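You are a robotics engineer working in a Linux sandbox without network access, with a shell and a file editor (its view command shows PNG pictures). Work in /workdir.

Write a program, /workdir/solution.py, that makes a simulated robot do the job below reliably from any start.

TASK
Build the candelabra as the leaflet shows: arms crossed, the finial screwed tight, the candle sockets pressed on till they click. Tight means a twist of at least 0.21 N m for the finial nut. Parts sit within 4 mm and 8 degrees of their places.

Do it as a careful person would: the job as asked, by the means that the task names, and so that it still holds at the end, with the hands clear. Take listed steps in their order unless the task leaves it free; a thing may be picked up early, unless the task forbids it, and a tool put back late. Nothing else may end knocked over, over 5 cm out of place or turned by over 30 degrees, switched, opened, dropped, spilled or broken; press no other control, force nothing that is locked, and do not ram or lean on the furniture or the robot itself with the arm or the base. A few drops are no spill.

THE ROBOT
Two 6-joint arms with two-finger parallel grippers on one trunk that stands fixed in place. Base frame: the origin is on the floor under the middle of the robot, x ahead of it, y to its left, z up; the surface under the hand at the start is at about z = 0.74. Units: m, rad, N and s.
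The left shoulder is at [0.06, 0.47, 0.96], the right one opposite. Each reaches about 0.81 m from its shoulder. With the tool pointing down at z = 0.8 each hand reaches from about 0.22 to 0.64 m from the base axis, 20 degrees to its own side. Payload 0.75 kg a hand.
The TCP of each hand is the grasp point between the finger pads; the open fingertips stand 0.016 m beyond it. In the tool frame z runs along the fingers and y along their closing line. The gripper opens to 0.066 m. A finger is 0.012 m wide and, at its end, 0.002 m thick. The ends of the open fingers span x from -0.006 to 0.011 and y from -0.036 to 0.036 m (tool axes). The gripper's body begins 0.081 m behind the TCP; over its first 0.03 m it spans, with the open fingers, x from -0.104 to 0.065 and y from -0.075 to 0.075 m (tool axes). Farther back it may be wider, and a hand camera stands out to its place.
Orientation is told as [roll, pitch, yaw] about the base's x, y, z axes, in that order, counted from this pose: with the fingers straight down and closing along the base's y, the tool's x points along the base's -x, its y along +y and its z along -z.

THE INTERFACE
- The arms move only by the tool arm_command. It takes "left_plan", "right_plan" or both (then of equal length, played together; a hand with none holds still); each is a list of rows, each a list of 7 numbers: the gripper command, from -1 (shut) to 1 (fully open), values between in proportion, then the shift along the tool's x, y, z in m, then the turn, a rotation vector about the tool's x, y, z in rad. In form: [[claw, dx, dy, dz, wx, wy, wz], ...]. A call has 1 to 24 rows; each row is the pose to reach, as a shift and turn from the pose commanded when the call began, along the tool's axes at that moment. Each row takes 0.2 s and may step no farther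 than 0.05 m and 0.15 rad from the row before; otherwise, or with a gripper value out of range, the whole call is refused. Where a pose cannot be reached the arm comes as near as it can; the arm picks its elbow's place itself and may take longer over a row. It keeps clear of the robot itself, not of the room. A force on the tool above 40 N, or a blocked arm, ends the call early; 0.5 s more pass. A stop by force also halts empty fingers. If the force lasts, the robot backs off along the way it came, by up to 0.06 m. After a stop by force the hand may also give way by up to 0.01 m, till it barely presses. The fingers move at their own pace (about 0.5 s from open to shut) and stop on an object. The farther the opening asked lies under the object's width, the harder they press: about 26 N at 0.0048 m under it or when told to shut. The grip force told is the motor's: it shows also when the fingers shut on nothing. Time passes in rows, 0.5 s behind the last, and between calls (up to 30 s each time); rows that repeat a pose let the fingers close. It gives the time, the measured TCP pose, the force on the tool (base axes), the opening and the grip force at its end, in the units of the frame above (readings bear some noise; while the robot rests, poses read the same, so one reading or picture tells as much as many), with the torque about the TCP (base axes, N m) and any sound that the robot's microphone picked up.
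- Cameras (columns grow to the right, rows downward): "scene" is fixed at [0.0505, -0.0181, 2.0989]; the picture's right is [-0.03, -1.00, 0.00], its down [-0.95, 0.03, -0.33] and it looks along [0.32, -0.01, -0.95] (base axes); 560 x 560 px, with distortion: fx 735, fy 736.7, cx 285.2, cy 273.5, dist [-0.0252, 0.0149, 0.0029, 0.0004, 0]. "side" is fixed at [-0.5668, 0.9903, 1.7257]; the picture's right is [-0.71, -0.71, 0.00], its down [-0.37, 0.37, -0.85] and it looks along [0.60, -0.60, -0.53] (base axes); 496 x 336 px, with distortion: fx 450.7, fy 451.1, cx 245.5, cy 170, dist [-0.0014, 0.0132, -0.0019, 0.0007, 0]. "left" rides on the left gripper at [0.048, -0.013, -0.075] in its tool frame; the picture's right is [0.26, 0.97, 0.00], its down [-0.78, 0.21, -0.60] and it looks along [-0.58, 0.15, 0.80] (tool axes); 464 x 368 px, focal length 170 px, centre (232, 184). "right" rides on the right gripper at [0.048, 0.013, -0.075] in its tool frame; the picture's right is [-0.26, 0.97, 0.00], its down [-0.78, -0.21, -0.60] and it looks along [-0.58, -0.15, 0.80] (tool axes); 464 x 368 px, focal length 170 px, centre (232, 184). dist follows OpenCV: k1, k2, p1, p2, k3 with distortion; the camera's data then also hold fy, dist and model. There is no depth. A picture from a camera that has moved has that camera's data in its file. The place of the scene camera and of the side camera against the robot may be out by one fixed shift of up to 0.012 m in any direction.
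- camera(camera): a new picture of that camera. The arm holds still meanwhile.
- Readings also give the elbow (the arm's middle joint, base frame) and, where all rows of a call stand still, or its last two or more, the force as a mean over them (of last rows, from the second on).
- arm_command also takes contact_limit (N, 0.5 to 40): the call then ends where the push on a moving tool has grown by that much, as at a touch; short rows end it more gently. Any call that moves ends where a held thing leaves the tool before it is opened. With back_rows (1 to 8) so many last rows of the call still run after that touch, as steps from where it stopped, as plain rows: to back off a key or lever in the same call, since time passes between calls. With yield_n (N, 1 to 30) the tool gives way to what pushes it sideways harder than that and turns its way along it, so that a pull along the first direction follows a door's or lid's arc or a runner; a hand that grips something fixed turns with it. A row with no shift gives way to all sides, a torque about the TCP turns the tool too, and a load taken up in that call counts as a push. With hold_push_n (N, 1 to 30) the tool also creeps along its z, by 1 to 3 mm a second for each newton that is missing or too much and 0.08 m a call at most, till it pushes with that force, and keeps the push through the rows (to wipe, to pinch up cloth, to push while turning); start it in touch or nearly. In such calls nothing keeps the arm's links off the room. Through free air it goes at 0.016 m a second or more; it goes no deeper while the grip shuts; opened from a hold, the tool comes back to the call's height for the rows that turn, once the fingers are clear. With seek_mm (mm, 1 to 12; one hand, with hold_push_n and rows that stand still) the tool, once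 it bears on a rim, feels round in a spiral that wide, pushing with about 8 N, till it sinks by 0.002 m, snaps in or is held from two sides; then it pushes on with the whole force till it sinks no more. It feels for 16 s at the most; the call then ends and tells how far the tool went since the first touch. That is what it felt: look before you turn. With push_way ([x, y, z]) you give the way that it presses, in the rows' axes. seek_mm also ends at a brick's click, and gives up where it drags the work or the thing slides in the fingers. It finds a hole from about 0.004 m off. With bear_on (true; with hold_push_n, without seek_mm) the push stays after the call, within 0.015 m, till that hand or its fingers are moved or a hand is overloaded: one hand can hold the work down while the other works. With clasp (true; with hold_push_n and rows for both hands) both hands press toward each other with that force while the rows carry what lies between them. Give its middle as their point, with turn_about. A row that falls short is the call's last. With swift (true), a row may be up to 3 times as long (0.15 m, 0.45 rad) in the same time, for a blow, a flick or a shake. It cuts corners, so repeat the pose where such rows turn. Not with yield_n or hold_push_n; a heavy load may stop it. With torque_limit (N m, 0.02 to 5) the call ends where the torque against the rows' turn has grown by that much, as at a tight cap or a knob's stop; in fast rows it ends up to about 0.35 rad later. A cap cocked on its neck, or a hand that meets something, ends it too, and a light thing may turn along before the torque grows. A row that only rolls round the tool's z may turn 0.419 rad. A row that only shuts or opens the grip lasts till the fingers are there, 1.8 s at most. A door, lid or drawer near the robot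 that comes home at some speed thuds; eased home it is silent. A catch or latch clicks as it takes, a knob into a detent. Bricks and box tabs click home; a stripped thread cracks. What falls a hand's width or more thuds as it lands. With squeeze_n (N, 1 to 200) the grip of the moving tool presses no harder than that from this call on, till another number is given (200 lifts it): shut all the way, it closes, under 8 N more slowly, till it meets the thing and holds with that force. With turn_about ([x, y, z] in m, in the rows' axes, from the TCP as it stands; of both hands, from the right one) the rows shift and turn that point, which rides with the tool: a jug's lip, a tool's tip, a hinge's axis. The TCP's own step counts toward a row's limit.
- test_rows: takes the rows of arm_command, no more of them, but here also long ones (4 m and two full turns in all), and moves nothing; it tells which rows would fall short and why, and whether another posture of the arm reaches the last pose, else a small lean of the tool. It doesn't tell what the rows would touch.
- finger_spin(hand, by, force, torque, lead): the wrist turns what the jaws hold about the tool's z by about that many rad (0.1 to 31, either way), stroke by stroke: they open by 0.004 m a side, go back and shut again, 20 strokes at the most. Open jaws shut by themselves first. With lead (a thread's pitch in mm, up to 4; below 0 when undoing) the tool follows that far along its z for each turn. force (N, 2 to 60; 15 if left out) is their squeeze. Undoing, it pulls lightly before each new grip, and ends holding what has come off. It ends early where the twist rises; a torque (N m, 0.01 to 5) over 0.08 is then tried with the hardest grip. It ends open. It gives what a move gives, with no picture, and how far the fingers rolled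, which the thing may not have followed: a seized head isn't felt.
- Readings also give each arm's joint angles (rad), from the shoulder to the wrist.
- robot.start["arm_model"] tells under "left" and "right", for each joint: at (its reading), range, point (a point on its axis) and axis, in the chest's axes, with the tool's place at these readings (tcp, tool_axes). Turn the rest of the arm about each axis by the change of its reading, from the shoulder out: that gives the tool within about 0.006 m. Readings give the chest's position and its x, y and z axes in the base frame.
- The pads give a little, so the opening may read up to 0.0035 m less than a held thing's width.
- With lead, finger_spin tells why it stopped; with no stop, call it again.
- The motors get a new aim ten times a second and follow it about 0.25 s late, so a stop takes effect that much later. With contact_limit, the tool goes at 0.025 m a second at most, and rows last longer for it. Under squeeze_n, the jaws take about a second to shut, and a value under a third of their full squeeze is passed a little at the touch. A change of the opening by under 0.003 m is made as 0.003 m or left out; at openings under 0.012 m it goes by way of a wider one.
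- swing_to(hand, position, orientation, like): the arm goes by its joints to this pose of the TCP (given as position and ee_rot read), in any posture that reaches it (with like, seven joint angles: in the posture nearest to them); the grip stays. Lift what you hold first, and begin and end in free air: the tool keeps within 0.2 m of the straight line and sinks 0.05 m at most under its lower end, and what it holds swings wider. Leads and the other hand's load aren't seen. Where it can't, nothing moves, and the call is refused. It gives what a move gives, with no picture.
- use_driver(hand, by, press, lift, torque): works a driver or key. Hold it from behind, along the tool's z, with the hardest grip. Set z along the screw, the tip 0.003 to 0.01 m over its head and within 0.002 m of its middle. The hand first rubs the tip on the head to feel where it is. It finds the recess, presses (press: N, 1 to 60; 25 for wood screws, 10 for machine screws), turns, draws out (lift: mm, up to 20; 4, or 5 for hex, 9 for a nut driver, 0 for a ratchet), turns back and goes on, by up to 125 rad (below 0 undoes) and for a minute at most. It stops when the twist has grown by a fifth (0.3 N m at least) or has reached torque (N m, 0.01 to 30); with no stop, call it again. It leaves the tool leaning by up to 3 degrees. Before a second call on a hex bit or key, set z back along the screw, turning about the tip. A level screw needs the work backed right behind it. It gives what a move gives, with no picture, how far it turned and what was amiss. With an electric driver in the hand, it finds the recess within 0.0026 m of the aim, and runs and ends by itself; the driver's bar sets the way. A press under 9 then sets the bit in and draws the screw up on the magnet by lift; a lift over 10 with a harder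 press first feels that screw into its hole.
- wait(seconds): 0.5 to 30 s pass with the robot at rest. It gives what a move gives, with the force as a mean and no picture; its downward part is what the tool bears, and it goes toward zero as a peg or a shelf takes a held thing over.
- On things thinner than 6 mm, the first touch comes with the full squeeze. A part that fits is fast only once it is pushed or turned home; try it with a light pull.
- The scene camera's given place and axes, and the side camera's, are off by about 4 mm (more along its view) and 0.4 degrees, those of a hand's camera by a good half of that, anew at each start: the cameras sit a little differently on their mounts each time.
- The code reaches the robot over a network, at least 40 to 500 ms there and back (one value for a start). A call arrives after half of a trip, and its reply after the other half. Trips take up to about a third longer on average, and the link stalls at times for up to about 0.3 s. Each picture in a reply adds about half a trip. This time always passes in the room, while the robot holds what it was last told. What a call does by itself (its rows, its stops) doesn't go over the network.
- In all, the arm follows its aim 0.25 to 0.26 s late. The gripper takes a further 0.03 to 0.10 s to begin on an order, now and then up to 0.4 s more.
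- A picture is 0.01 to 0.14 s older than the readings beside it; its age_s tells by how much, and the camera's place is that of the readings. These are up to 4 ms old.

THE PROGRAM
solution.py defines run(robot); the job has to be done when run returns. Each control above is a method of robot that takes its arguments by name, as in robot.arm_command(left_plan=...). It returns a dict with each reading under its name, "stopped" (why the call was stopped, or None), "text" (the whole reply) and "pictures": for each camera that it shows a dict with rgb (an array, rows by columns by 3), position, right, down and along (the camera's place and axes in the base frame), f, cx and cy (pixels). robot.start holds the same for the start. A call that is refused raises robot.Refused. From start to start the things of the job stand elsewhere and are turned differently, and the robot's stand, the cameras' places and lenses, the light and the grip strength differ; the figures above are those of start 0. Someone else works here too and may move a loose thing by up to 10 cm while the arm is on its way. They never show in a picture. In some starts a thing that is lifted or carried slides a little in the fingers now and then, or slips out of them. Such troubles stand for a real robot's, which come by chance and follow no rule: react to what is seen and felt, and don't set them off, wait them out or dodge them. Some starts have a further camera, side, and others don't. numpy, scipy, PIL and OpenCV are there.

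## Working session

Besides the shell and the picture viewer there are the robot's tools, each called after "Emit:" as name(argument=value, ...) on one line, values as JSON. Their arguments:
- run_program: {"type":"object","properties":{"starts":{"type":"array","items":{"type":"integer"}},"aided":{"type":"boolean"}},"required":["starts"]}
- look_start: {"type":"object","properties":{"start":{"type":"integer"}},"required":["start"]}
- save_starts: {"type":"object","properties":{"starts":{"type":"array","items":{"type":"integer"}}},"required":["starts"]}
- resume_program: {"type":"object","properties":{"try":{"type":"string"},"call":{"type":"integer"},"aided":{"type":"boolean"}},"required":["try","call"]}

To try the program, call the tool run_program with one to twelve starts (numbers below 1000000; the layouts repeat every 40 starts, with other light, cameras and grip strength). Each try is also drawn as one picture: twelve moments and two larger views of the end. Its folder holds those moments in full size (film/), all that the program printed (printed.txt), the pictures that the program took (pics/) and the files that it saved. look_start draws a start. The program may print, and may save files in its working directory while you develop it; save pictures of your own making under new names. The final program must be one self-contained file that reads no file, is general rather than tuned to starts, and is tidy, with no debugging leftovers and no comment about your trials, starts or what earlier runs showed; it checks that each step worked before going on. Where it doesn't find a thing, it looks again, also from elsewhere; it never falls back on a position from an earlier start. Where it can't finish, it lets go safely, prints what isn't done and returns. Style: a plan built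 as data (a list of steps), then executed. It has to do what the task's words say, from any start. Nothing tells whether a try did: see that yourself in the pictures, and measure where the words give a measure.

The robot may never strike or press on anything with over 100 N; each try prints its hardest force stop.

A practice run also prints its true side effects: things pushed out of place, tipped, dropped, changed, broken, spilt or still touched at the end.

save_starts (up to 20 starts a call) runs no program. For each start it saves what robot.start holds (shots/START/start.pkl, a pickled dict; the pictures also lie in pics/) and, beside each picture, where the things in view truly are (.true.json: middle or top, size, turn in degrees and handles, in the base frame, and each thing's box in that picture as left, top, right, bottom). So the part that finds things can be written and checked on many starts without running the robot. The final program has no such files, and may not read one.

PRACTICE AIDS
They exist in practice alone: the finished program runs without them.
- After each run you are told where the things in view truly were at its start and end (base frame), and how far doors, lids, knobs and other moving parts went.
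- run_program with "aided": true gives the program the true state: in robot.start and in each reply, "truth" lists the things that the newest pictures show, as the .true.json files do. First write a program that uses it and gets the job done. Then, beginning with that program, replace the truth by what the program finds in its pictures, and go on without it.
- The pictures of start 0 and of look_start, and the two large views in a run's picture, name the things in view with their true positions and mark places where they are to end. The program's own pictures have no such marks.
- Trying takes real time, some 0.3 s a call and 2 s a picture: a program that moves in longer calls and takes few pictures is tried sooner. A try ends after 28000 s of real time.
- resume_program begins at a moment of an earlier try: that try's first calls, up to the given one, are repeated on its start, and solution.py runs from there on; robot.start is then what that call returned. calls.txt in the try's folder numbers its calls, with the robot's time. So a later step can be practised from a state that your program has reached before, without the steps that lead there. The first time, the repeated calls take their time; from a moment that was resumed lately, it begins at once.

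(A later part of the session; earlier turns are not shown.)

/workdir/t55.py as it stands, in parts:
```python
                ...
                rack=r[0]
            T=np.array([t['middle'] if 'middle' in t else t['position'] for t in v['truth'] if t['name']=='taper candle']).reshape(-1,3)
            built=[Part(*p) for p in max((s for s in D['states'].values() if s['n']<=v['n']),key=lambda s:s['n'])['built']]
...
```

```bash
cd /workdir && cat src/d_bench.py
```

```text
# ---------------------------------------------------------------- the table and the ways over it

KIT = ['rack', 'arm', 'arm', 'purple bead', 'purple bead', 'pink bead', 'finial', 'spacer'] + ['ring', 'socket'] * 4
AREA = (0.12, -0.72), (0.84, 0.62)
HEADINGS = np.radians(np.arange(-180, 180, 10))
OPENINGS = 0.026, 0.036, 0.046, 0.056, 0.066
LOOK = 0.05  # how far above its goal the hand stops for a picture
SWUNG = 0.3  # a part that has turned farther than this in the fingers has to be taken anew

# Poses for the left hand (x, y, z, heading, direction and amount of a tilt); the right hand mirrors them.
SURVEY = [(0.36, 0.27, 1.0, -0.6, 0, 0), (0.40, 0.34, 0.97, -2.3, 0, 0), (0.44, 0.2, 0.97, -2.2, -0.6, 0.35),
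          (0.34, 0.30, 0.97, -1.6, 1.2, 0.4), (0.36, 0.02, 0.97, -1.1, 0, 0), (0.27, 0.2, 0.97, -0.5, 2.6, 0.3),
          (0.54, 0.22, 0.97, -0.4, 0, 0), (0.33, 0.12, 0.97, 0.2, 2.4, 0.35), (0.42, 0.15, 0.97, 1.0, 0, 0),
          (0.36, 0.22, 0.97, 0.9, -2.1, 0.4)]

# A planned move: `arm` takes `part`, seen as having the axes `axes`, so that it is `held`, and brings it to `goal`.
Move = collections.namedtuple('Move', 'cost part arm axes held goal', defaults=[None] * 4)

# A part's place on the candelabra: it has to find its way in at the height `mouth` over `base`, and ends at `rest`.
Place = collections.namedtuple('Place', 'base rest mouth')


def missing(kinds, parts):
    """The entries of `kinds` for which there is no part."""
    return list((collections.Counter(kinds) - collections.Counter(part.kind for part in parts)).elements())


def likenesses(part):
    """The poses in which the part looks as it does now."""
    turns = HEADINGS if abs(part.R[2, 2]) > 0.9 and 'period' not in part.shape else (0, np.pi)
    return [part.moved(part.p, part.R @ rz(angle)) for angle in turns]


def side_holds(part):
    """The ways to take hold of a part across its axis, as (cost, the part in the tool's frame)."""
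    (_, height, reach), top = part.shape['grip'], part.shape['body'][0][2]
    leans = part.shape.get('leans', (0, 0.15, 0.3, 0.45, 0.6, 0.7, 0.78, 0.85))
    if not part.upright:
        leans = np.outer((0.73, 0.6, 0.9, 0.4, 1.25, np.pi / 2, 1.9, 2.2, 2.4), (1, -1)).ravel()
    for lean, twist in itertools.product(leans, (-0.5, -0.25, 0, 0.25, 0.5) if part.kind == 'arm' else (0,)):
        R = attitude(twist, lean)
        p = height * UP - reach * R[:, 2]
        tips = p[2] + finger_points(0, 1, [0.016]) @ R[2]
        if part.inverted:
            p[2] -= max(tips.max() + 0.002 - top, 0)
        else:
            p[2] += max(0.002 + 0.002 * (abs(lean) > 0.65) - tips.min(), 0)
            p[0] -= 0.001 * np.sign(R[0, 2]) * (not part.upright)
        yield 0.3 * (part.kind == 'arm' and abs(twist) < 0.4), part.moved(-R.T @ p, R.T)


def end_holds(part):
    """The ways to take hold of a part on its side by its two ends."""
    for line, lean in itertools.product((part.R[:, 2], -part.R[:, 2]), (0, 0.3, 0.6)):
        R = attitude(bearing(line) - np.pi / 2, lean)
        R = turn(np.cross(R[:, 1], line)) @ R
        p = part.middle - (0.014 if part.kind == 'arm' else 0.009) * R[:, 2]
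        yield 1.0, part.moved(R.T @ (part.p - p), R.T @ part.R)


def holds(part):
    if abs(part.R[2, 2]) > 0.5 or part.kind == 'candle':
        return side_holds(part)
    return end_holds(part) if part.kind == 'arm' else itertools.chain(side_holds(part), end_holds(part))


def rough_grips(part, leans, opening):
    """Tool poses with the fingers round a part anywhere along its length and from any side."""
    along = {'arm': 0.05 * part.R[:, 0], 'candle': 0.03 * part.R[:, 2]}.get(part.kind, 0)
    for k, heading, lean in itertools.product((0, -1, 1) if np.any(along) else (0,), HEADINGS, leans):
        (x, y, z), R = part.middle + k * along, attitude(heading, lean)
        p = np.r_[[x, y] - 0.009 * R[:2, 2], max(z - 0.011, TABLE + 0.003 + 0.006 * abs(lean)) - 0.016 * R[2, 2]]
        if fits_round(part, (p, R), opening - 0.004):
            yield p, R


def fits_round(part, pose, opening):
    """Whether the open hand at this pose keeps clear of the part that it is to take."""
    return gaps(pose[0] + hand_points(round(opening, 3)) @ pose[1].T, cylinders(part)).min() > 0.002


def pinch(held):
    """How wide a held part is between the fingers, and its point between their pads."""
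    if abs(held.R[1, 2]) > 0.9:
        return held.shape['body'][0][2], held.middle
    return held.shape['grip'][0], held.at(0, held.shape['grip'][1])


def tool_pose(part, held):
    """The tool pose that has the held part where `part` is."""
    R = part.R @ held.R.T
    return part.p - R @ held.p, R


def opening_for(held):
    return 0.064 if abs(held.R[1, 2]) > 0.9 else min(pinch(held)[0] + 0.016, 0.064)


def over(p):
    """The place over a tool place from which the hand looks at it and comes down, clear of the robot's beam."""
    return p + LOOK * UP + [np.clip(0.225 - p[0], 0, 0.025), 0, 0]


def strain(q):
    """How near the joints are to their ends."""
    return (np.maximum(1 - np.minimum(q - LOWEST, HIGHEST - q) / 0.35, 0) ** 2).sum() + 0.15 * q[3] ** 2


def gaps(points, columns):
    """How far each point is from the nearest of these cylinders."""
    low, high = points.min(axis=0) - 0.07, points.max(axis=0) + 0.07
    x, y, radius, _, top = columns.T
    near = (x + radius > low[0]) & (x - radius < high[0]) & (y + radius > low[1]) & (y - radius < high[1])
    x, y, radius, bottom, top = columns[near & (top > low[2])].T[:, :, None]
    beyond = np.maximum(points[:, 2] - top, np.where(bottom > TABLE + 0.08, bottom - points[:, 2], -1))
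    return outside(np.hypot(points[:, 0] - x, points[:, 1] - y) - radius, beyond).min(axis=0, initial=0.07)


def pierced(p, R, columns):
    """How far the gripper's body is from the axes of the thin cylinders, which may pass between its points."""
    x, y, _, bottom, top = columns[(columns[:, 2] < 0.012) & (columns[:, 4] > p[2])].T[:, :, None]
    poles = np.stack(np.broadcast_arrays(x, y, np.maximum(top - np.arange(0, 0.14, 0.02), bottom)), axis=-1)
    local = ((poles.reshape(-1, 3) - p) @ R)[:, None]
    return np.maximum(BODY[..., 0] - local, local - BODY[..., 1]).max(axis=2).min(initial=0.07)


def grounded(columns):
    """The cylinders with the room under them, which a hand from above cannot get at."""
    return np.minimum(columns, [np.inf, np.inf, np.inf, TABLE, np.inf])


def room_for(part, columns):
    """The least gap on the table between a part and these cylinders."""
    return min(gaps(np.array([(x, y, TABLE)]), columns)[0] - radius for x, y, radius, _, _ in cylinders(part))


def outside(beside, above):
    return np.where(np.minimum(beside, above) > 0, np.hypot(beside, above), np.maximum(beside, above))


class Bench:
    """What is known of the table: the loose parts, the candelabra so far and whatever else is in the way."""

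    def __init__(self, robot):
        self.robot, self.overhead = robot, Overhead(robot)
        self.arms = [Arm(robot, 'left'), Arm(robot, 'right')]
        self.loose, self.built = [], []
        self.clutter = [(np.zeros((1, 1)), TABLE + 0.19)]  # (map of the distance to it, its height)
        self.ground = self.mat = None
        self.bare = np.ones((1, 1))  # the distance to what else stood on the table at the survey
        self.backdrop = 0  # the tones of the scene camera's picture without the parts
        self.reserved = np.zeros((0, 5))  # cylinders where nothing may be put down
        self.due = None  # (kind, yaw, Place) of the part that is being put in its place

    @property
    def foot(self):
        return self.built[0]

    def placed(self, kind):
        return [part for part in self.built if part.kind == kind]

    def lying(self, kind):
        return [part for part in self.loose if part.kind == kind]

    def others(self, *parts):
        return [part for part in self.loose + self.built if part not in parts]

    def columns(self, *parts):
        return grounded(cylinders(*self.others(*parts)))

    def arm_ends(self):
        return [bar.at(x, FLANGE) for bar in self.placed('arm') for x in (-PIN, PIN)]

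    def pile(self, base):
        """The pin at this base, if there is one, and what sits on it."""
        return [part for part in self.built if apart(part.p, base.p) < 0.02 and base is not self.foot]

    def true_up(self):
        """Set each pin, with what sits on it, back on the end of its arm."""
        for pin, end in zip(self.placed('pin'), self.arm_ends()):
            shift = end - pin.p
            for part in self.pile(pin):
                part.p = part.p + shift

    def look_round(self):
        """Pictures of the table from both hands."""
        views = []
        for arm in self.arms:
            for x, y, z, heading, way, tilt in SURVEY:
                R = turn(tilt * level(way * arm.side - np.pi / 2)) @ attitude(heading * arm.side)
                poses = (arm.inverse(np.array([x, y * arm.side, z + rise]), R) for rise in (0, 0.04, 0.08, 0.12))
                free = (q for q in poses if not self.built or self.clearance(arm, q, WIDEST, self.columns()) > 0.02)
                if (q := next(free, None)) is not None:
                    arm.opening = WIDEST
                    self.travel(arm, q, margin=0.02 * bool(self.built))
                    views.append(arm.look())
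        return views

    def survey(self):
        """Find the parts from above, then calibrate the arms and their cameras on them."""
        self.park()
        for eye in (*self.arms, self.overhead):
            eye.error = 0 * eye.error
        scene = self.overhead.look()
        parts = detect([scene], ['foot'] + KIT)
        views = self.look_round()
        for view in views:
            align(view, parts)
        for reach in (6, 3):
            sights = sightings(scene, parts, 2.5) + [s for view in views for s in sightings(view, parts, reach)]
            misses = calibrate([*self.arms, self.overhead], [scene, *views], sights)
        for arm in self.arms:
            arm.read(arm.reply)
            if sum(view.eye is arm and miss < 1 for (view, *_), miss in zip(sights, misses)) < 12:
                raise Failed(f'the {arm.name} camera saw too little to be calibrated')
        self.park()
        scene = self.overhead.look()
        found = detect([scene], ['foot'] + KIT)
        found += detect(views, missing(['foot'] + KIT, found), found)
        if 'foot' in missing(['foot'], found):
            raise Failed('the foot is not to be seen')
        self.built = [part for part in found if part.kind == 'foot']
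        self.loose = [part for part in found if part.kind == 'rack' or part.kind != 'foot' and part.score > 0.5]
        self.built.append(Part('rod', self.foot.p))
        self.find_candles([scene])
        self.mat = Map(views, *AREA).layer(0.005)[..., MAT] > 0.5
        self.map_clutter(scene)
        self.search(scene)
        if not self.missing():
            self.backdrop, self.bare = scene.without(self.others()), self.ground

    def scan(self):
        """Look at the whole table afresh: keep the parts that are where they were, and search for the others.
        Tells whether the part that was due has turned out to sit in its place."""
        self.park()
        self.true_up()
        scene = self.overhead.look()
        if not self.find_foot([scene]) and not self.find_foot(self.look_round()):
            raise Failed('the foot is not to be seen')
        scene.free[scene.covered(self.built) > 0] = 0
        self.loose = [part for part in self.loose if not self.gone(part, scene)]
        if not self.lying('rack'):
            self.loose += detect([scene], ['rack'], self.others())
        self.find_candles([scene])
        self.map_clutter(scene)
        seated = self.due and self.due[0] in self.missing() and self.find_due(*self.due)
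        self.due = None
        self.search(scene)
        return seated

    def gone(self, part, scene):
        """Whether the scene camera sees the part's place without the part."""
        twin, others = part.moved(part.p), self.others(part)
        if len(edges([part], scene, others)[0]) < 0.4 * len(part.outline(scene)[0]):
            return False
        return fit([twin], [scene], sliding(twin, 0.002), others) < 0.45 or apart(twin.p, part.p) > 0.006

    def freedom(self, shift):
        """The freedom of the candelabra on the table; its turn shows only once it has an arm."""
        return shifts(shift, shift) + [turning(UP, 11 * shift)] * bool(self.placed('arm'))

    def find_foot(self, views):
        """Find the candelabra near where it was, or else wherever the views show its foot."""
        rated, angles = [], (0, 0.2, -0.2, 0.4, -0.4) if self.placed('arm') else (0,)
        for foot, twist in itertools.product((self.foot, *detect(views, ['foot'])), map(rz, angles)):
            twins = [part.moved(foot.p + twist @ (part.p - self.foot.p), twist @ part.R) for part in self.built]
            rated.append((fit(twins, views, self.freedom(0.006)), twins))
            if rated[-1][0] > 0.6:
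                break
        support, twins = max(rated, key=lambda entry: entry[0])
        for part, twin in zip(self.built, twins) if support > 0.4 else ():
            part.p, part.R = twin.p, twin.R
        return support > 0.4

    def find_candles(self, views):
        """Find the candles that stand in the rack."""
        for rack, x, view in itertools.product(self.lying('rack'), CANDLE_HOLES, views):
            candle = Part('candle', rack.at(x, 0.006))
            fit([candle], [view], shifts(0.003, 0.003), self.built)
            tones = min(view.share(*zone) for zone in candle.zones(60))
            if self.unaccounted(candle) and agreement(candle, [view], self.built) * tones > 0.5:
                self.loose.append(candle)

    def find_due(self, kind, yaw, place):
        """Whether a part that left the hand over its place sits there. One that sticks higher up counts as loose."""
        parts = [Part(kind, place.base.at(0, z), rz(yaw)) for z in np.arange(place.rest, place.mouth + 0.003, 0.003)]
        views, others = self.look_at(parts[0].middle, cylinders(parts[-1])[:, 4].max() - 0.015), self.others()
        for part in parts:
            fit([part], views, sliding(part, 0.002) + [np.r_[0.0015 * UP, 0, 0, 0]], others)
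        part = max(parts, key=lambda part: agreement(part, views, others))
        if not views or agreement(part, views, others) * np.mean([view.tint(part) for view in views]) < 0.55:
            return False
        seated = part.p[2] < place.base.p[2] + place.rest + 0.005
        (self.built if seated else self.loose).append(part)
        return seated

    def missing(self):
        return missing(KIT[1:] + ['candle'] * 4, self.others())

    def guesses(self, scene):
        """Likely places for the missing parts, as (part, backdrop): from above, from the hands, then on the foot."""
        for look, backdrop in ((lambda: [scene], self.backdrop), (self.look_round, 0)):
            views, others = look(), self.others()
            chart = Map(views, *WITHIN_REACH, backdrop)
            known = self.others(*self.lying('rack')) if np.ndim(backdrop) else others
            rated = [(score * (0.3 + fit([part], views, sliding(part, 0.002), others)), part)
                     for kind in sorted(set(self.missing())) for lying in {False, 'fallen' in KINDS[kind]}
                     for score, part in candidates(chart, kind, known, 12, lying)
                     if score > 0.1 and (np.ndim(backdrop) or self.lookup(self.bare, part.middle) > 0)]
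            yield from ((part, backdrop) for _, part in sorted(rated, key=lambda entry: -entry[0])[:8])
        for heading, kind in itertools.product(HEADINGS[::6], sorted(set(self.missing()))):
            yield resting(kind, self.foot.p + 0.055 * level(heading), rz(heading + np.pi / 2)), 0

    def search(self, scene):
        """Find the parts that are not accounted for, however they lie: a hand goes and looks at each likely place.
        A doubtful find counts only if there is no better one."""
        finds, guesses = [], self.guesses(scene)

        def accept(least):
            for support, part in sorted(finds, key=lambda entry: -entry[0]):
                if support > least and self.unaccounted(part):
                    self.loose.append(part)
                    self.map_clutter(scene)

        while self.missing() and (guess := next(guesses, None)):
            if self.unaccounted(guess[0]):
                finds.append(self.examine(*guess))
                accept(0.6)
        accept(0.4)

    def examine(self, guess, backdrop):
        """Look closely at a likely place for a part; gives what is there as (support, part). Unless the backdrop
        tells what stood there before, the part has to lie free."""
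        views, others = self.look_at(guess.middle, cylinders(guess)[:, 4].max()), self.others()
        if not views:
            return 0, guess
        chart = map_round(views, guess.middle)
        places = [part for score, part in candidates(chart, guess.kind, others, 2, not guess.upright)
                  if score > 0.1 and 0.006 < apart(part.middle, guess.middle) < 0.05]
        support, part = max((identify(views, place, others) for place in (guess, *places)), key=lambda entry: entry[0])
        if not np.ndim(backdrop):
            support *= ramp(max(view.mat_round(part, others, backdrop) for view in views), -0.1, 0.75)
        return support - 0.15 * (len(views) == 1), part

    def unaccounted(self, part):
        """Whether a part of this kind is missing, and no known part is in this one's place."""
        own = max(0.016, 0.75 * part.shape['grip'][0])
        return part.kind in self.missing() and all(
            np.linalg.norm(part.middle - other.middle) > (own if other.kind == part.kind else 0.016)
            for other in self.others(*self.lying('rack')))

    def lookouts(self, point, top, headings):
        """The postures in which a hand sees a point along one of these headings, as (cost, arm, joint angles)."""
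        others = self.others()
        for arm, rise, heading, lean in itertools.product(self.arms, (0.045, 0.07, 0.1, 0.14), headings, (0, 0.3, 0.6)):
            x, y, _ = point - (0.025 + lean * 0.1) * level(heading)
            q = arm.joints(np.array([x, y, top + rise]), attitude(heading, lean))
            if q is not None:
                hidden = not unhidden(point[None], arm.camera(q)[0], [o for o in others if apart(o.p, point) > 0.02])[0]
                yield 30 * rise + 0.5 * lean + strain(q) + 2 * hidden, arm, q

    def look_at(self, point, top):
        """Pictures of a point from three sides, taken with the fingers well above the height `top`, and only from
        where the hand can rise freely."""
        views, columns = [], self.columns()
        for side in np.split(HEADINGS, 3):
            for _, arm, q in sorted(self.lookouts(point, top, side[2:-2]), key=lambda option: option[0]):
                if all(self.clearance(arm, q - SHOULDER_JOINT * lift, WIDEST, columns) > 0.016
                       for lift in np.arange(0, 0.6, 0.05)):
                    arm.opening = WIDEST
                    self.travel(arm, q)
                    views.append(arm.look())
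                    break
        return views

    def map_clutter(self, scene):
        """What is neither mat nor a part counts as low along its edge and as tall farther in."""
        chart = Map([scene], *AREA)
        above = chart.layer(0.005)
        mat = np.where(above[..., MAT] + above[..., SOLID] > 0.9, above[..., MAT] > 0.5, self.mat)
        for part in self.others():
            mat |= chart.covered(part, 0.012 + 0.4 * (cylinders(part)[:, 4].max() - TABLE) * (part in self.loose))
        self.mat = mat = cv2.morphologyEx(np.uint8(mat), cv2.MORPH_OPEN, np.ones((7, 7))) > 0
        rows, columns = np.flatnonzero(mat.sum(axis=1) > 100), np.flatnonzero(mat.sum(axis=0) > 40)
        table = np.zeros(mat.shape, bool)
        table[rows[0]:, :columns[-1]] = True

        def distance(free):
            return cv2.distanceTransform(np.uint8(free), cv2.DIST_L2, 5) * Map.CELL

        depth = distance(table & ~mat)
        self.clutter = [(distance(depth < 0.005) - 0.005, TABLE + 0.04), (distance(depth < 0.022), TABLE + 0.2)]
        self.ground = np.minimum(distance(table), self.clutter[0][0])

    @staticmethod
    def lookup(field, points):
        cells = np.rint((points[..., :2] - AREA[0]) / Map.CELL).astype(int)
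        cells = np.clip(cells, 0, np.subtract(field.shape, 1))
        return field[cells[..., 0], cells[..., 1]]

    def clearance(self, arm, q, opening, columns, held=None):
        """The least gap between the arm, with what it holds, and everything else."""
        elbow, p, R = arm.chain(q + arm.error[:6])
        hand = hand_points(round(opening, 3))
        points = p + hand @ R.T
        gap = (points[hand[:, 2] < -0.04, 2] - TABLE).min()
        if held is not None:
            points = np.vstack([points, p + (held.p + surface(held.kind) @ held.R.T) @ R.T])
        forearm = np.linspace(p - HAND * R[:, 2], elbow, 8)
        for cloud, radius in ((points, 0), (forearm, 0.04)):
            beam = outside(cloud[:, 0] - 0.181, abs(cloud[:, 2] - 0.805) - 0.031)
            fields = [outside(self.lookup(field, cloud), cloud[:, 2] - top) for field, top in self.clutter]
            gap = min(gap, np.min([beam, gaps(cloud, columns), *fields]) - radius)
        plinth = outside(abs(points - arm.shoulder)[:, :2].max(axis=1) - 0.108, points[:, 2] - arm.shoulder[2])
        return min(gap, plinth.min(), pierced(p, R, columns))

    @staticmethod
    def ascent(arm, q, room):
        """The way straight up from these joint angles until the shoulder alone can lift the hand, as (gap, path)."""
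        (p, R), path, options, least = arm.pose(q), [q], [], min(room(q) - 0.002, 0.012)
        while path[-1] is not None and len(path) < 9:
            options.append((min(room(path[-1] - SHOULDER_JOINT * lift) for lift in np.arange(0.04, 0.6, 0.04)), path))
            if options[-1][0] > least:
                break
            path = path + [arm.joints(p + 0.025 * len(path) * UP, R, 0.05)]
        return max(options, key=lambda option: option[0])

    def travel(self, arm, goal, margin=0.02):
        """Take the arm to these joint angles, over whatever is in the way. The other arm goes to rest first."""
        if goal is None:
            raise Failed(f'the {arm.name} arm does not reach the place')
        if goal is not arm.rest:
            self.park(arm)
        room = functools.partial(self.clearance, arm, opening=max(arm.opening, arm.width), columns=self.columns(),
                                 held=arm.held)
        (_, up), (landing, down) = self.ascent(arm, arm.q, room), self.ascent(arm, goal, room)
        ends, routes = [(q, arm.pose(q)[0]) for q in (up[-1], down[-1])], []
        for height in np.arange(min(p[2] for _, p in ends), 1.26, 0.03):
            a, b = (q - SHOULDER_JOINT * min(max(height - p[2], 0) / apart(p, arm.shoulder), 0.9) for q, p in ends)
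            routes.append((min(map(room, np.linspace(a, b, 2 * arm.rows_between(a, b) + 4))), a, b))
            if routes[-1][0] >= margin:
                break
        gap, a, b = max(routes, key=lambda route: route[0])
        if gap < min(margin, 0.004) or landing < min(room(goal) - 0.004, 0):
            arm.balks.append(goal)
            raise Failed(f'there is no free way for the {arm.name} arm')
        way = [*up, a, b, *down[::-1]]
        corners = [q for before, q in zip(way, way[1:]) if abs(q - before).max() > 0.001] or [goal]
        last = [arm.q, *corners][-2]
        arm.follow(corners[:-1] + [goal + (last - goal) * 0.3 / arm.rows_between(last, goal), goal])
        if abs(arm.q - arm.aim - arm.lag.mean(axis=0)).max() > 0.03:
            arm.reset(arm.aim)

    def park(self, *busy):
        for arm in self.arms:
            if arm not in busy and arm.aim is not arm.rest:
                self.travel(arm, arm.rest)
                arm.reset(arm.rest)

    def best_pose(self, arm, poses, opening, columns, rise, spent=0.0, limit=np.inf):
        """Of these tool poses, the one with the most room and the least strain and lean, as (cost, index)."""
        rated, best = [], (limit, None)
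        for index, (p, R) in enumerate(poses):
            q = arm.joints(p, R)
            above = None if q is None else arm.joints(p + rise * UP, R)
            if above is not None:
                rated.append((spent + max(strain(q), strain(above)) + 1.5 * (1 + R[2, 2]) + arm.balked(q), index, q))
        for cost, index, q in sorted(rated, key=lambda entry: entry[0]):
            if cost >= best[0]:
                break
            gap = self.clearance(arm, q, opening, columns)
            if gap > 0.003 and cost + 3 * (1 - min(gap / 0.02, 1)) ** 2 < best[0]:
                best = cost + 3 * (1 - min(gap / 0.02, 1)) ** 2, index
        return best

    def best_hand(self, poses, opening, columns, rise):
        """The arm that takes one of these tool poses best, and the index of that pose."""
        (_, index), arm = min(((self.best_pose(arm, poses, opening, columns, rise), arm) for arm in self.arms),
                              key=lambda option: option[0][0])
        return arm, index

    def plan(self, part, goals, rise, columns):
        """The best Move that takes the part to one of the poses `goals` from `rise` above it; with no goals, the best
        way to pick it up. Where there is none, the cost is infinite."""
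        best, likes = Move(np.inf, part), likenesses(part)
        for arm, (cost, held) in itertools.product(self.arms, holds(part)):
            opening, picks = opening_for(held), [tool_pose(like, held) for like in likes]
            cost, pick = self.best_pose(arm, picks, opening, columns, LOOK, cost, best.cost)
            if pick is None or not fits_round(part, picks[pick], opening):
                continue
            if not goals:
                best = Move(cost, part, arm, likes[pick].R, held)
                continue
            puts = [tool_pose(goal, held) for goal in goals]
            cost, goal = self.best_pose(arm, puts, min(pinch(held)[0] + 0.01, opening), columns, rise, cost, best.cost)
            if goal is not None:
                best = Move(cost, part, arm, likes[pick].R, held, goals[goal])
        return best

    def spots(self, part, axes, near, columns, count):
        """Free places on the mat for the part with one of these axes, the roomiest and best in reach first."""
        grid = np.array(list(itertools.product(np.arange(0.24, 0.66, 0.015), np.arange(-0.5, 0.55, 0.015), [TABLE])))
        rated = []
        for R in axes:
            model = resting(part.kind, np.zeros(3), R)
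            room = np.full(len(grid), 0.035)
            for x, y, radius, _, _ in cylinders(model)[::1 + len(model.shape['body']) // 5]:
                points = grid + [x, y, 0]
                room = np.minimum(room, np.minimum(self.lookup(self.ground, points), gaps(points, columns)) - radius)
            reach = np.hypot(*(grid - near.shoulder).T[:2])
            costs = -60 * room + 20 * np.maximum(abs(reach - 0.42) - 0.08, 0) + np.hypot(*(grid - part.p).T[:2])
            rated += [(costs[k], resting(part.kind, grid[k], R)) for k in np.flatnonzero(room > 0.012)]
        chosen = []
        for _, spot in sorted(rated, key=lambda entry: entry[0]):
            if all(apart(spot.p, other.p) > 0.04 or abs(spot.R - other.R).max() > 0.55 for other in chosen):
                chosen.append(spot)
                if len(chosen) == count:
                    break
        return chosen
```

```bash
cd /workdir && sed -i "s/t\['middle'\] if 'middle' in t else t\['position'\]/t['centre']/" t55.py && time timeout 550 python3 t55.py
```

```text
pos 691 [(0.56, '068_start147', 248), (0.57, '068_start147', 284), (0.58, '068_start147', 51), (0.58, '070_start164', 51), (0.58, '070_start164', 302)] [0.72 0.76 0.8  0.84]
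hand pos 664 [(0.0, '068_start146', 880), (0.0, '068_start146', 890), (0.0, '070_start156', 837), (0.0, '070_start159', 890), (0.0, '070_start159', 901)] [0.103 0.36  0.49  0.7  ]
neg 41 [(0.36, '067_start208', 1017), (0.36, '067_start208', 1017), (0.36, '067_start208', 1017), (0.36, '067_start208', 1047), (0.37, '067_start208', 1007), (0.37, '067_start208', 1037)]
hand neg 772 [(0.5, '068_start145', 871), (0.51, '068_start147', 859), (0.52, '070_start159', 930), (0.6, '071_start172', 821), (0.66, '068_start145', 863), (0.7, '071_start173', 972)]
real	6m37.133s
user	7m32.117s
sys	0m4.885s
```

```bash
cd /workdir && cat src/f_job.py src/g_run.py
```

```text
# ---------------------------------------------------------------- the steps of the job

STACKED = {'purple bead': 0.028, 'pink bead': 0.028, 'spacer': 0.013, 'arm': 0.014}
ROD_SIDE, PITCH = 0.0078, 0.00088
STROKE = 2.7  # how far the wrist rolls to either side
TIGHT = 0.38  # the wrist's reading for a tight finial; it includes the wrist's own friction

# The height above a pin's flange at which a part comes to rest, that at which it has to find its way in, and how far
# it must sink from there to count as in.
CROWN = {'ring': (0, PIN_TOP - FLANGE, 0.004), 'socket': (0.0055, PIN_TOP - FLANGE, 0.004),
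         'candle': (0.0205, 0.004 + CUP, 0.005)}

# Where to tap, one after the other, along and across the hand's heading (in steps of the search).
TAPS = np.array([(0, 0), (1, 0), (-1, 0), (0, 0.8), (0, -0.8), (2, 0), (-2, 0), (1.1, 0.9), (-1.1, -0.9), (1.1, -0.9),
                 (-1.1, 0.9), (3, 0), (-3, 0), (0, 1.7), (0, -1.7), (2.2, 1), (-2.2, -1), (2.2, -1), (-2.2, 1)])


def lane(start, end):
    """Cylinders over the way that the foot slides."""
    return np.array([(x, y, 0.07, TABLE, TABLE + 0.02) for x, y, _ in np.linspace(start, end, 12)])


def swept(part, start, end):
    """Whether the foot would come too near a part as it slides from start to end."""
    return room_for(part, lane(start, end)) < min(0.011, room_for(part, lane(start, start)) - 0.001)


def crown_over(place):
    """The cylinder that the candelabra's arms and drip rings will fill."""
    return np.array([(*place[:2], 0.122, TABLE, TABLE + 0.2)])


def overreach(bench, place):
    """How far the foot at this place is beyond each hand's reach; the finial's hand has to stand upright over it."""
    finial = next(iter(bench.lying('finial')), bench.foot)
    return [apart(place, arm.shoulder) - reach
            for arm, reach in zip(sorted(bench.arms, key=lambda arm: apart(arm.shoulder, finial.p)), (0.553, 0.59))]


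def choose_station(bench):
    """A place for the foot that both hands reach well and that few parts must be cleared from."""
    def cost(place):
        total = sum(40 * max(beyond + 0.03, 0) + 600 * max(beyond + 0.009, 0) for beyond in overreach(bench, place))
        total += 600 * max(0.068 - bench.lookup(bench.ground, place), 0) + 30 * max(0.31 - place[0], 0)
        for part in bench.loose:
            weight = {'rack': 50, 'candle': 50, 'arm': 2}.get(part.kind, 1)
            total += weight * (swept(part, bench.foot.p, place) or
                               part.kind in CROWN and room_for(part, crown_over(place)) < 0.013)
        return total + 3 * apart(place, bench.foot.p)

    return min(np.array(list(itertools.product(np.arange(0.29, 0.41, 0.01), np.arange(-0.04, 0.041, 0.01), [TABLE]))),
               key=cost)


def clear(bench, hindered):
    """Set aside the parts for which `hindered` holds, the easiest first, as far as there is a way to."""
    stay = []
    for _ in range(14):
        parts = [part for part in bench.loose
                 if part.kind not in ('rack', 'candle') and part not in stay and hindered(part)]
        if not parts:
            return
        part = min(parts, key=lambda part: bench.plan(part, [], 0, bench.columns(part)).cost)
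        if not carry(bench, set_aside(bench, part)):
            stay.append(part)
    raise Failed('the place round the foot does not get clear')


def cramped(bench, part, place, columns):
    """Whether a part near this place would be hard to pick up between these cylinders and the candles."""
    columns = np.vstack([columns, cylinders(*bench.lying('rack'), *bench.lying('candle'))])
    return apart(part.p, place) < 0.25 and bench.plan(part, [], 0, columns).cost > 2.5


def clear_lane(bench):
    """Choose the foot's station, and move away whatever lies in its way there."""
    station = choose_station(bench)
    bench.reserved = np.vstack([crown_over(station), lane(bench.foot.p, station)])
    foot = cylinders(*(part.moved(station) for part in bench.built))
    clear(bench, lambda part: swept(part, bench.foot.p, station) or cramped(bench, part, station, foot))
    return station


def clear_round(bench):
    """Move away the parts that could not be picked up from under the candelabra's arms."""
    bench.reserved = crown_over(bench.foot.p)
    bars = [Part('arm', bench.foot.at(0, 0.105), rz(bench.foot.yaw + angle)) for angle in (0, np.pi / 2)]
    bare, crossed = cylinders(*bench.built), grounded(cylinders(*bench.built, *bars))
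    before = {'spacer': bare, 'pink bead': bare, 'purple bead': crossed, 'arm': crossed}
    clear(bench, lambda part: cramped(bench, part, bench.foot.p, before.get(part.kind, bench.reserved)))


def rod_pose(foot, held, heading):
    return tool_pose(foot.moved(foot.p, rz(heading)), held)


def stand_off(arm, p, R):
    """The tool place above this one, and as far back as the arm allows, from which the camera has the foot in view."""
    places = [p + 0.125 * UP - back * np.cross(R[:, 1], UP) for back in (0.125, 0.08, 0.04, 0)]
    return next((place for place in places if arm.joints(place, R, 0.03) is not None), places[-1])


def pinch_rod(arm, foot, held, heading):
    """Close the fingers on the rod from this heading; gives the direction and the width that they measure."""
    arm.grip(0.034)
    arm.line(*rod_pose(foot, held, heading), 0.015)
    arm.settle(*rod_pose(foot, held, heading), 0.002)
    close_on(arm, foot)
    return bearing(arm.R[:, 1]), arm.width


def rod_yaw(*pinches):
    """The yaw of the square rod that these pinches imply."""
    directions, widths = np.transpose(pinches)
    yaws = np.radians(np.arange(90))
    angles = directions - yaws[:, None]
    misfit = ROD_SIDE * (abs(np.cos(angles)) + abs(np.sin(angles))) - widths
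    return yaws[np.argmin(misfit.var(axis=1) + 0.3 * misfit.mean(axis=1) ** 2)]


def drag(arm, goal, R):
    """Pull something heavy along: the command runs ahead by as much as the joints gave way on the first half."""
    path = arm.straight(goal, R, 0.008)
    half = max(len(path) // 2, min(len(path), 5))
    arm.follow(path[:half])
    lag = arm.q - arm.aim
    if apart(arm.p, goal) > 0.012:
        arm.send(list(np.linspace(arm.aim, path[-1] - lag, len(path) - half + 5)[1:]), lenient=True)
    arm.send(list(np.linspace(arm.aim, arm.q - arm.lag.mean(axis=0), 3)[1:]), lenient=True)


def slide_foot(bench):
    """Slide the foot by its rod to the station, and turn it on the way so that the arms will point to the corners."""
    station = clear_lane(bench)
    (foot, rod), options = bench.built, []
    for arm, (_, held), heading in itertools.product(bench.arms, holds(foot), HEADINGS):
        def cost(place, twist):
            pose = rod_pose(foot.moved(place), held, heading + twist)
            return bench.best_pose(arm, [pose], 0.04, bench.columns(*bench.built), 0.12)[0]

        if cost(foot.p, 0) < np.inf:
            for step in (-0.45, 0.45):
                twists = [twist for twist in np.arange(-0.8, 0.81, 0.2)
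                          if max(cost(station, twist), cost(station, twist + step)) < 4]
                total = max(cost(foot.p, 0), cost(foot.p, step), cost((foot.p + station) / 2, 0),
                            cost(station, 0), cost(station, step)) - 0.1 * len(twists)
                options.append((total, arm, held, heading, step, twists))
    total, arm, held, heading, step, twists = min(options, key=lambda option: option[0], default=[np.inf] * 6)
    if total == np.inf:
        raise Failed('no hand can slide the foot')
    p, R = rod_pose(foot, held, heading + step)
    arm.opening = 0.05
    bench.travel(arm, arm.joints(stand_off(arm, p, R), R, 0.1))
    locate(bench, arm, arm.look())
    p, R = rod_pose(foot, held, heading + step)
    arm.line(p + (stand_off(arm, p, R) - p) / 3, R)
    yaw = rod_yaw(pinch_rod(arm, foot, held, heading + step), pinch_rod(arm, foot, held, heading))
    most = 5 * apart(foot.p, station)
    heading += np.clip(min(twists + [0], key=lambda twist: abs(wrap(yaw + twist - np.pi / 4, np.pi / 2))), -most, most)
    try:
        drag(arm, *rod_pose(foot.moved(station), held, heading))
    finally:
        foot.p = rod.p = np.r_[(arm.p + arm.R @ held.p)[:2], TABLE]
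    foot.R = rod.R = rz(rod_yaw((bearing(arm.R[:, 1]), arm.width), pinch_rod(arm, foot, held, heading + step)))
    arm.grip(0.04)
    arm.line(stand_off(arm, arm.p, arm.R))
    arm.reset(arm.aim)
    locate(bench, arm, arm.look())
    if apart(foot.p, station) > 0.025 or max(overreach(bench, foot.p)) > 0:
        raise Failed('the foot did not come to its station')


def locate(bench, arm, view, near=()):
    """Correct the candelabra's place by a hand's picture: as a whole, then the parts `near` by themselves."""
    bench.true_up()
    hiding = [arm.holding()] if arm.held else []
    for freedom in (bench.freedom(0.007), bench.freedom(0.002), shifts(0.001, 0.001, 0.0015)):
        support = fit(bench.built, [view], freedom, hiding)
    if support < 0.42:
        raise Failed('the candelabra is not where it was')
    hiding += [part for part in bench.others(*near) if part.kind != 'arm']
    if near and fit_about(near, view, hiding) < 0.42:
        raise Failed(f'the {near[0].kind} is not to be seen')


def offer(bench, arm, yaw, place, depth, step):
    """Bring the held part over its place, and tap about there until it sinks in by `depth`."""
    def mouth():
        return place.base.at(0, place.mouth)

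    def pose():
        return tool_pose(arm.held.moved(mouth(), rz(yaw)), arm.held)

    bench.due = arm.held.kind, yaw, place
    p, R = pose()
    ahead = np.cross(R[:, 1], UP)
    forward = R[2, 2] < -0.95 and arm.joints(p + 0.04 * UP + 0.02 * ahead, R) is not None
    lookout = p + 0.04 * UP + 0.02 * ahead * forward
    bench.travel(arm, arm.joints(lookout, R, 0.2))
    for taps in (TAPS[:3], TAPS[:7], TAPS):
        view = arm.look()
        gauge(arm, view)
        locate(bench, arm, view, bench.pile(place.base))
        p, R = pose()
        for along, across in taps * step:
            arm.poise(p + along * ahead + across * R[:, 1], R, arm.held.p, 0.009, 0.0004)
            if arm.sink(arm.held.p, mouth()[2] - depth - 0.003) < mouth()[2] - depth:
                return
            arm.follow([arm.lowered(arm.q, arm.held.p, mouth()[2] + 0.014)])
        arm.line(lookout, R)
    raise Failed(f'the {arm.held.kind} does not go on')


def lower_to(arm, z):
    """Lower the held part along what guides it; gives the height that it came to."""
    arm.line(arm.p + (z - arm.holding().p[2]) * UP, step=0.008)
    return arm.holding().p[2]


def check(bench, arm, part, near=()):
    """Make sure from above that a part of the candelabra sits where it belongs."""
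    view = arm.look()
    locate(bench, arm, view, near)
    for bar in bench.placed('arm') if not near else ():
        fit([bar], [view], [turning(UP, 0.06)], bench.others(bar))
    seen = part.moved(part.p)
    support = fit([seen], [view], shifts(0.001, 0.001, 0.001), bench.others(part))
    if support < 0.4 or view.tint(seen) < 0.3 or np.linalg.norm(seen.p - part.p) > 0.0035:
        raise Failed(f'the {part.kind} does not sit in its place')


def inspect(bench, arm, yaw=0.0):
    """Count the part that was due as built, if it passes the check."""
    kind, _, place = bench.due
    bench.built.append(Part(kind, place.base.at(0, place.rest), rz(yaw)))
    try:
        check(bench, arm, bench.built[-1], bench.pile(place.base))
    except Failed:
        bench.built.pop()
        raise
    bench.due = None


def on_rod(bench):
    """The next place on the rod."""
    return Place(bench.foot, COLLAR + sum(STACKED.get(part.kind, 0) for part in bench.built), ROD_TOP)


def stack_top(bench):
    return bench.foot.at(0, on_rod(bench).rest)


def keep_station(bench):
    """Bring the foot back if it has been moved while its rod was still bare."""
    if on_rod(bench).rest == COLLAR and apart(bench.foot.p, bench.reserved[0]) > 0.02:
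        slide_foot(bench)
        clear_round(bench)


def thread(bench, kind):
    """Put a bead or the spacer on the rod, as far down as the hand has room."""
    def release():
        return bench.foot.at(0, max(on_rod(bench).rest, ROD_TOP - 0.08))

    keep_station(bench)
    arm, goal = take(bench, kind, likenesses(Part(kind, release() + 0.01 * UP)), ROD_TOP + TABLE + 0.03 - release()[2])
    offer(bench, arm, goal.yaw, on_rod(bench), 0.005, 0.003)
    lower_to(arm, release()[2] + 0.001)
    let_go(arm, ROD_TOP + TABLE + 0.025 - arm.p[2])
    inspect(bench, arm)


def thread_arm(bench):
    """Put an arm on the square of the rod; the second goes across the first."""
    first = bench.placed('arm')
    yaws = first[0].yaw + np.array([-0.5, 0.5]) * np.pi if first else bench.foot.yaw + np.arange(4) * np.pi / 2
    seat = stack_top(bench) + 0.01 * UP
    arm, goal = take(bench, 'arm', [Part('arm', seat, rz(yaw)) for yaw in yaws], ROD_TOP + TABLE + 0.04 - seat[2])
    offer(bench, arm, goal.yaw, on_rod(bench), 0.005, 0.002)
    through = bench.foot.p[2] + SQUARE_TOP - 0.007
    arm.sink(arm.held.p, through - 0.002)
    start = arm.aim

    def swing_to(angle):
        twist = arm.inverse(arm.p, rz(angle) @ arm.R) - arm.inverse(arm.p, arm.R)
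        arm.send(list(np.linspace(arm.aim, start + twist, 6)[1:]))

    for swing in (0.07, 0, -0.07, -0.14, 0, 0.14, 0.22, 0.3, 0, -0.22, -0.3, -0.4, -0.5, -0.6, -0.7, -0.8, 0, 0.4, 0.5,
                  0.6, 0.7, 0.8):
        if arm.holding().p[2] < through:
            break
        swing_to(swing)
        if abs(arm.twist) > 0.19:
            swing_to(swing + 0.11 * np.sign(arm.twist))
            break
    else:
        raise Failed('the arm does not go on the square')
    lower_to(arm, stack_top(bench)[2])
    inspect(bench, arm, let_go(arm, ROD_TOP + TABLE + 0.04 - arm.p[2]).yaw)


def roll(arm, angle, pace, **options):
    arm.send(list(np.linspace(arm.aim, arm.aim + ROLL_JOINT * angle, int(abs(angle) / pace) + 2)[1:]), **options)


def bear(arm, angle):
    """Lean on what is held, or ease off, by turning the shoulder's command."""
    arm.send(list(np.linspace(arm.aim, arm.aim + SHOULDER_JOINT * angle, int(abs(angle) / 0.008) + 2)[1:]))


def start_finial(bench):
    """Set the finial on the rod's tip and give it a first turn; a light pull tells whether the thread has caught."""
    arm, goal = take(bench, 'finial', likenesses(Part('finial', bench.foot.at(0, ROD_TOP))), 0.03)
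    yaw = goal.yaw + arm.inverse(*tool_pose(goal, arm.held))[5] + 2.3
    for _ in range(4):
        offer(bench, arm, yaw, on_rod(bench), 0.0015, 0.0015)
        roll(arm, STROKE - arm.aim[5], 0.24)
        height = arm.p[2]
        bear(arm, -0.05)
        if arm.p[2] < height + 0.003:
            bear(arm, 0.025)
            arm.held = bench.due = None
            bench.built.append(Part('finial', bench.foot.at(0, ROD_TOP - 0.005)))
            return arm.grip(0.046)
        arm.line(arm.p + 0.03 * UP)
    raise Failed('the finial does not catch the thread')


def grip_finial(bench, arm, angle):
    """Take the finial on the rod, with the wrist's axis on the rod's and at this angle, and lean on it."""
    finial, = bench.placed('finial')
    arm.grip(0.046)
    roll(arm, angle - arm.aim[5], 0.39)
    locate(bench, arm, arm.look())
    p, R = finial.at(0, 0.03), attitude(bearing(arm.R[:, 1]) - np.pi / 2)
    arm.poise(p, R, np.zeros(3), 0.004, 0.0005)
    arm.sink(np.zeros(3), p[2])
    close_on(arm, finial)
    bear(arm, 0.02)


def screw_finial(bench):
    """Run the finial down, stroke by stroke, and tighten it by the flats. Leaning on it keeps the foot still."""
    finial, = bench.placed('finial')
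    arm = min(bench.arms, key=lambda arm: (arm.aim is arm.rest, apart(arm.shoulder, finial.p)))
    if arm.aim is arm.rest:
        arm.opening = 0.046
        bench.travel(arm, arm.joints(finial.at(0, 0.065), attitude(bearing(finial.p - arm.shoulder)), 0.1))
    for _ in range(12):
        grip_finial(bench, arm, -STROKE)
        roll(arm, 2 * STROKE, 0.24, torque_limit=0.12)
        finial.p[2] = max(finial.p[2] - PITCH * (arm.q[5] + STROKE) / (2 * np.pi), stack_top(bench)[2])
        seated = arm.reply['stopped']
        arm.send([arm.q - arm.lag.mean(axis=0)])
        if seated and finial.p[2] < stack_top(bench)[2] + 2 * PITCH:
            break
    else:
        raise Failed('the finial does not run down')
    arm.grip(0.046)
    arm.line(arm.p + 0.035 * UP)
    arm.reset(arm.aim)
    grip_finial(bench, arm, -1.0)
    widths = [arm.width]
    for _ in range(2):
        bear(arm, -0.02)
        grip_finial(bench, arm, -1.0 + len(widths) * np.pi / 12)
        widths.append(arm.width)
    if np.argmin(widths) < 2:
        bear(arm, -0.02)
        grip_finial(bench, arm, -1.0 + np.argmin(widths) * np.pi / 12)
    twists = [0]
    while np.mean(twists[-2:]) < TIGHT:
        if len(twists) > 25:
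            raise Failed('the finial does not get tight')
        roll(arm, 0.04, 0.02)
        twists.append(arm.twist)
    print(f'The finial is tightened to {np.mean(twists[-2:]):.2f} N m.')
    arm.send([arm.q - arm.lag.mean(axis=0)])
    arm.grip(0.046)
    arm.line(arm.p + LOOK * UP)
    finial.p = stack_top(bench)
    check(bench, arm, finial)
    bench.built += [Part('pin', end) for end in bench.arm_ends()]


def crown(bench, kind):
    """Put a ring, socket or candle on the next pin that lacks one, beginning far from the candles' rack."""
    rest, mouth, depth = CROWN[kind]
    pin = max((pin for pin in bench.placed('pin') if all(part.kind != kind for part in bench.pile(pin))),
              key=lambda pin: apart(pin.p, bench.arms[1].shoulder))
    arm, goal = take(bench, kind, likenesses(Part(kind, pin.at(0, rest + 0.004))), mouth - rest + 0.035)
    for _ in range(3):
        offer(bench, arm, goal.yaw, Place(pin, rest, mouth), depth, 0.0015)
        if lower_to(arm, pin.p[2] + rest) < pin.p[2] + rest + 0.0045:
            break
        lower_to(arm, pin.p[2] + mouth + 0.02)
    else:
        raise Failed(f'the {kind} sticks on the way down')
    let_go(arm, LOOK)
    inspect(bench, arm)


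def press_socket(bench):
    """Press the last socket straight down, with both fingertips on its rim, until it clicks."""
    socket, opening = bench.placed('socket')[-1], 0.022
    ways = [(np.array([0.007 if lean else 0.002, 0, 0.016]), attitude(heading, lean))
            for lean in (0, 0.1, 0.2, 0.3, 0.4) for heading in HEADINGS]
    poses = [(socket.at(0, CUP) - R @ tip, R) for tip, R in ways]
    arm, index = bench.best_hand(poses, opening, bench.columns(socket), 0.035)
    if index is None:
        raise Failed('no hand can press the socket')
    (tip, R), arm.opening = ways[index], opening
    bench.travel(arm, arm.joints(poses[index][0] + 0.035 * UP, R))
    check(bench, arm, socket, bench.pile(socket))
    arm.poise(socket.at(0, CUP) - R @ tip, R, tip, 0.009, 0.0006)
    arm.sink(tip, socket.p[2] + CUP)
    start, lead = arm.aim, arm.compliance(tip)
    for force in np.arange(4, 37, 3):
        arm.send([start + force * lead] * 2)
        clicked = arm.heard('snap', 'click')
        if clicked or arm.push > 26:
            break
    arm.send([start])
    arm.line(arm.p + LOOK * UP, R, 0.012)
    if not clicked:
        raise Failed('the socket does not click')
    socket.p[2] -= 0.0015


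PLAN = [
    ('find the parts', Bench.survey),
    ('bring the foot within reach of both hands', slide_foot),
    ('clear the table round the foot', clear_round),
    ('thread the first purple bead', thread, 'purple bead'),
    ('thread the spacer', thread, 'spacer'),
    ('thread the pink bead', thread, 'pink bead'),
    ('thread the first arm', thread_arm),
    ('thread the second purple bead', thread, 'purple bead'),
    ('thread the second arm across the first', thread_arm),
    ('start the finial on its thread', start_finial),
    ('screw the finial tight', screw_finial),
    *[(f'put on drip ring {n}', crown, 'ring') for n in (1, 2, 3, 4)],
    *[step for n in (1, 2, 3, 4) for step in ((f'put on socket {n}', crown, 'socket'),
                                              (f'press socket {n} until it clicks', press_socket))],
    *[(f'put in candle {n}', crown, 'candle') for n in (1, 2, 3, 4)],
    ('take the hands away', Bench.park),
]


def withdraw(bench, arm):
    """Draw a hand back from whatever it was doing, and put down what it still holds."""
    arm.read(bench.robot.wait(seconds=0.5))
    if arm.held:
        arm.grip(0)
    if arm.width < EMPTY or not arm.held:
        arm.held = None
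        arm.grip(min(arm.width + 0.011, WIDEST))
    top = max([TABLE + 0.03] + [top for x, y, _, _, top in bench.columns() if apart((x, y), arm.p) < 0.1])
    with contextlib.suppress(Failed):
        arm.line(arm.p + np.clip(top + 0.045 - arm.p[2], 0.01, 0.15) * UP, step=0.015)
    arm.reset(arm.aim)
    if arm.held:
        put_back(bench, arm)


def clear_hands(bench):
    for arm in bench.arms:
        if arm.aim is not arm.rest:
            withdraw(bench, arm)
    bench.park()


def recover(bench):
    """Clear the hands and look at the table afresh; tells whether the step has turned out to be done."""
    clear_hands(bench)
    return bench.built and bench.scan()


def attempt(bench, text, action, *arguments):
    """Do one step, again if need be; tells whether it was done."""
    for arm in bench.arms:
        arm.balks = []
    for tries in range(6):
        try:
            if not (tries and recover(bench)):
                action(bench, *arguments)
            return True
        except (Failed, bench.robot.Refused, LookupError, ValueError) as trouble:
            print(f'Could not {text}: {trouble}.')
            for arm in bench.arms:
                arm.balks.append(arm.q)
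    return False


def run(robot):
    bench, left = Bench(robot), list(PLAN)
    while left and attempt(bench, *left[0]):
        left.pop(0)
    if left:
        with contextlib.suppress(Failed, robot.Refused):
            clear_hands(bench)
    print('Not done: ' + '; '.join(step[0] for step in left) + '.' if left else 'The candelabra is built.')
```

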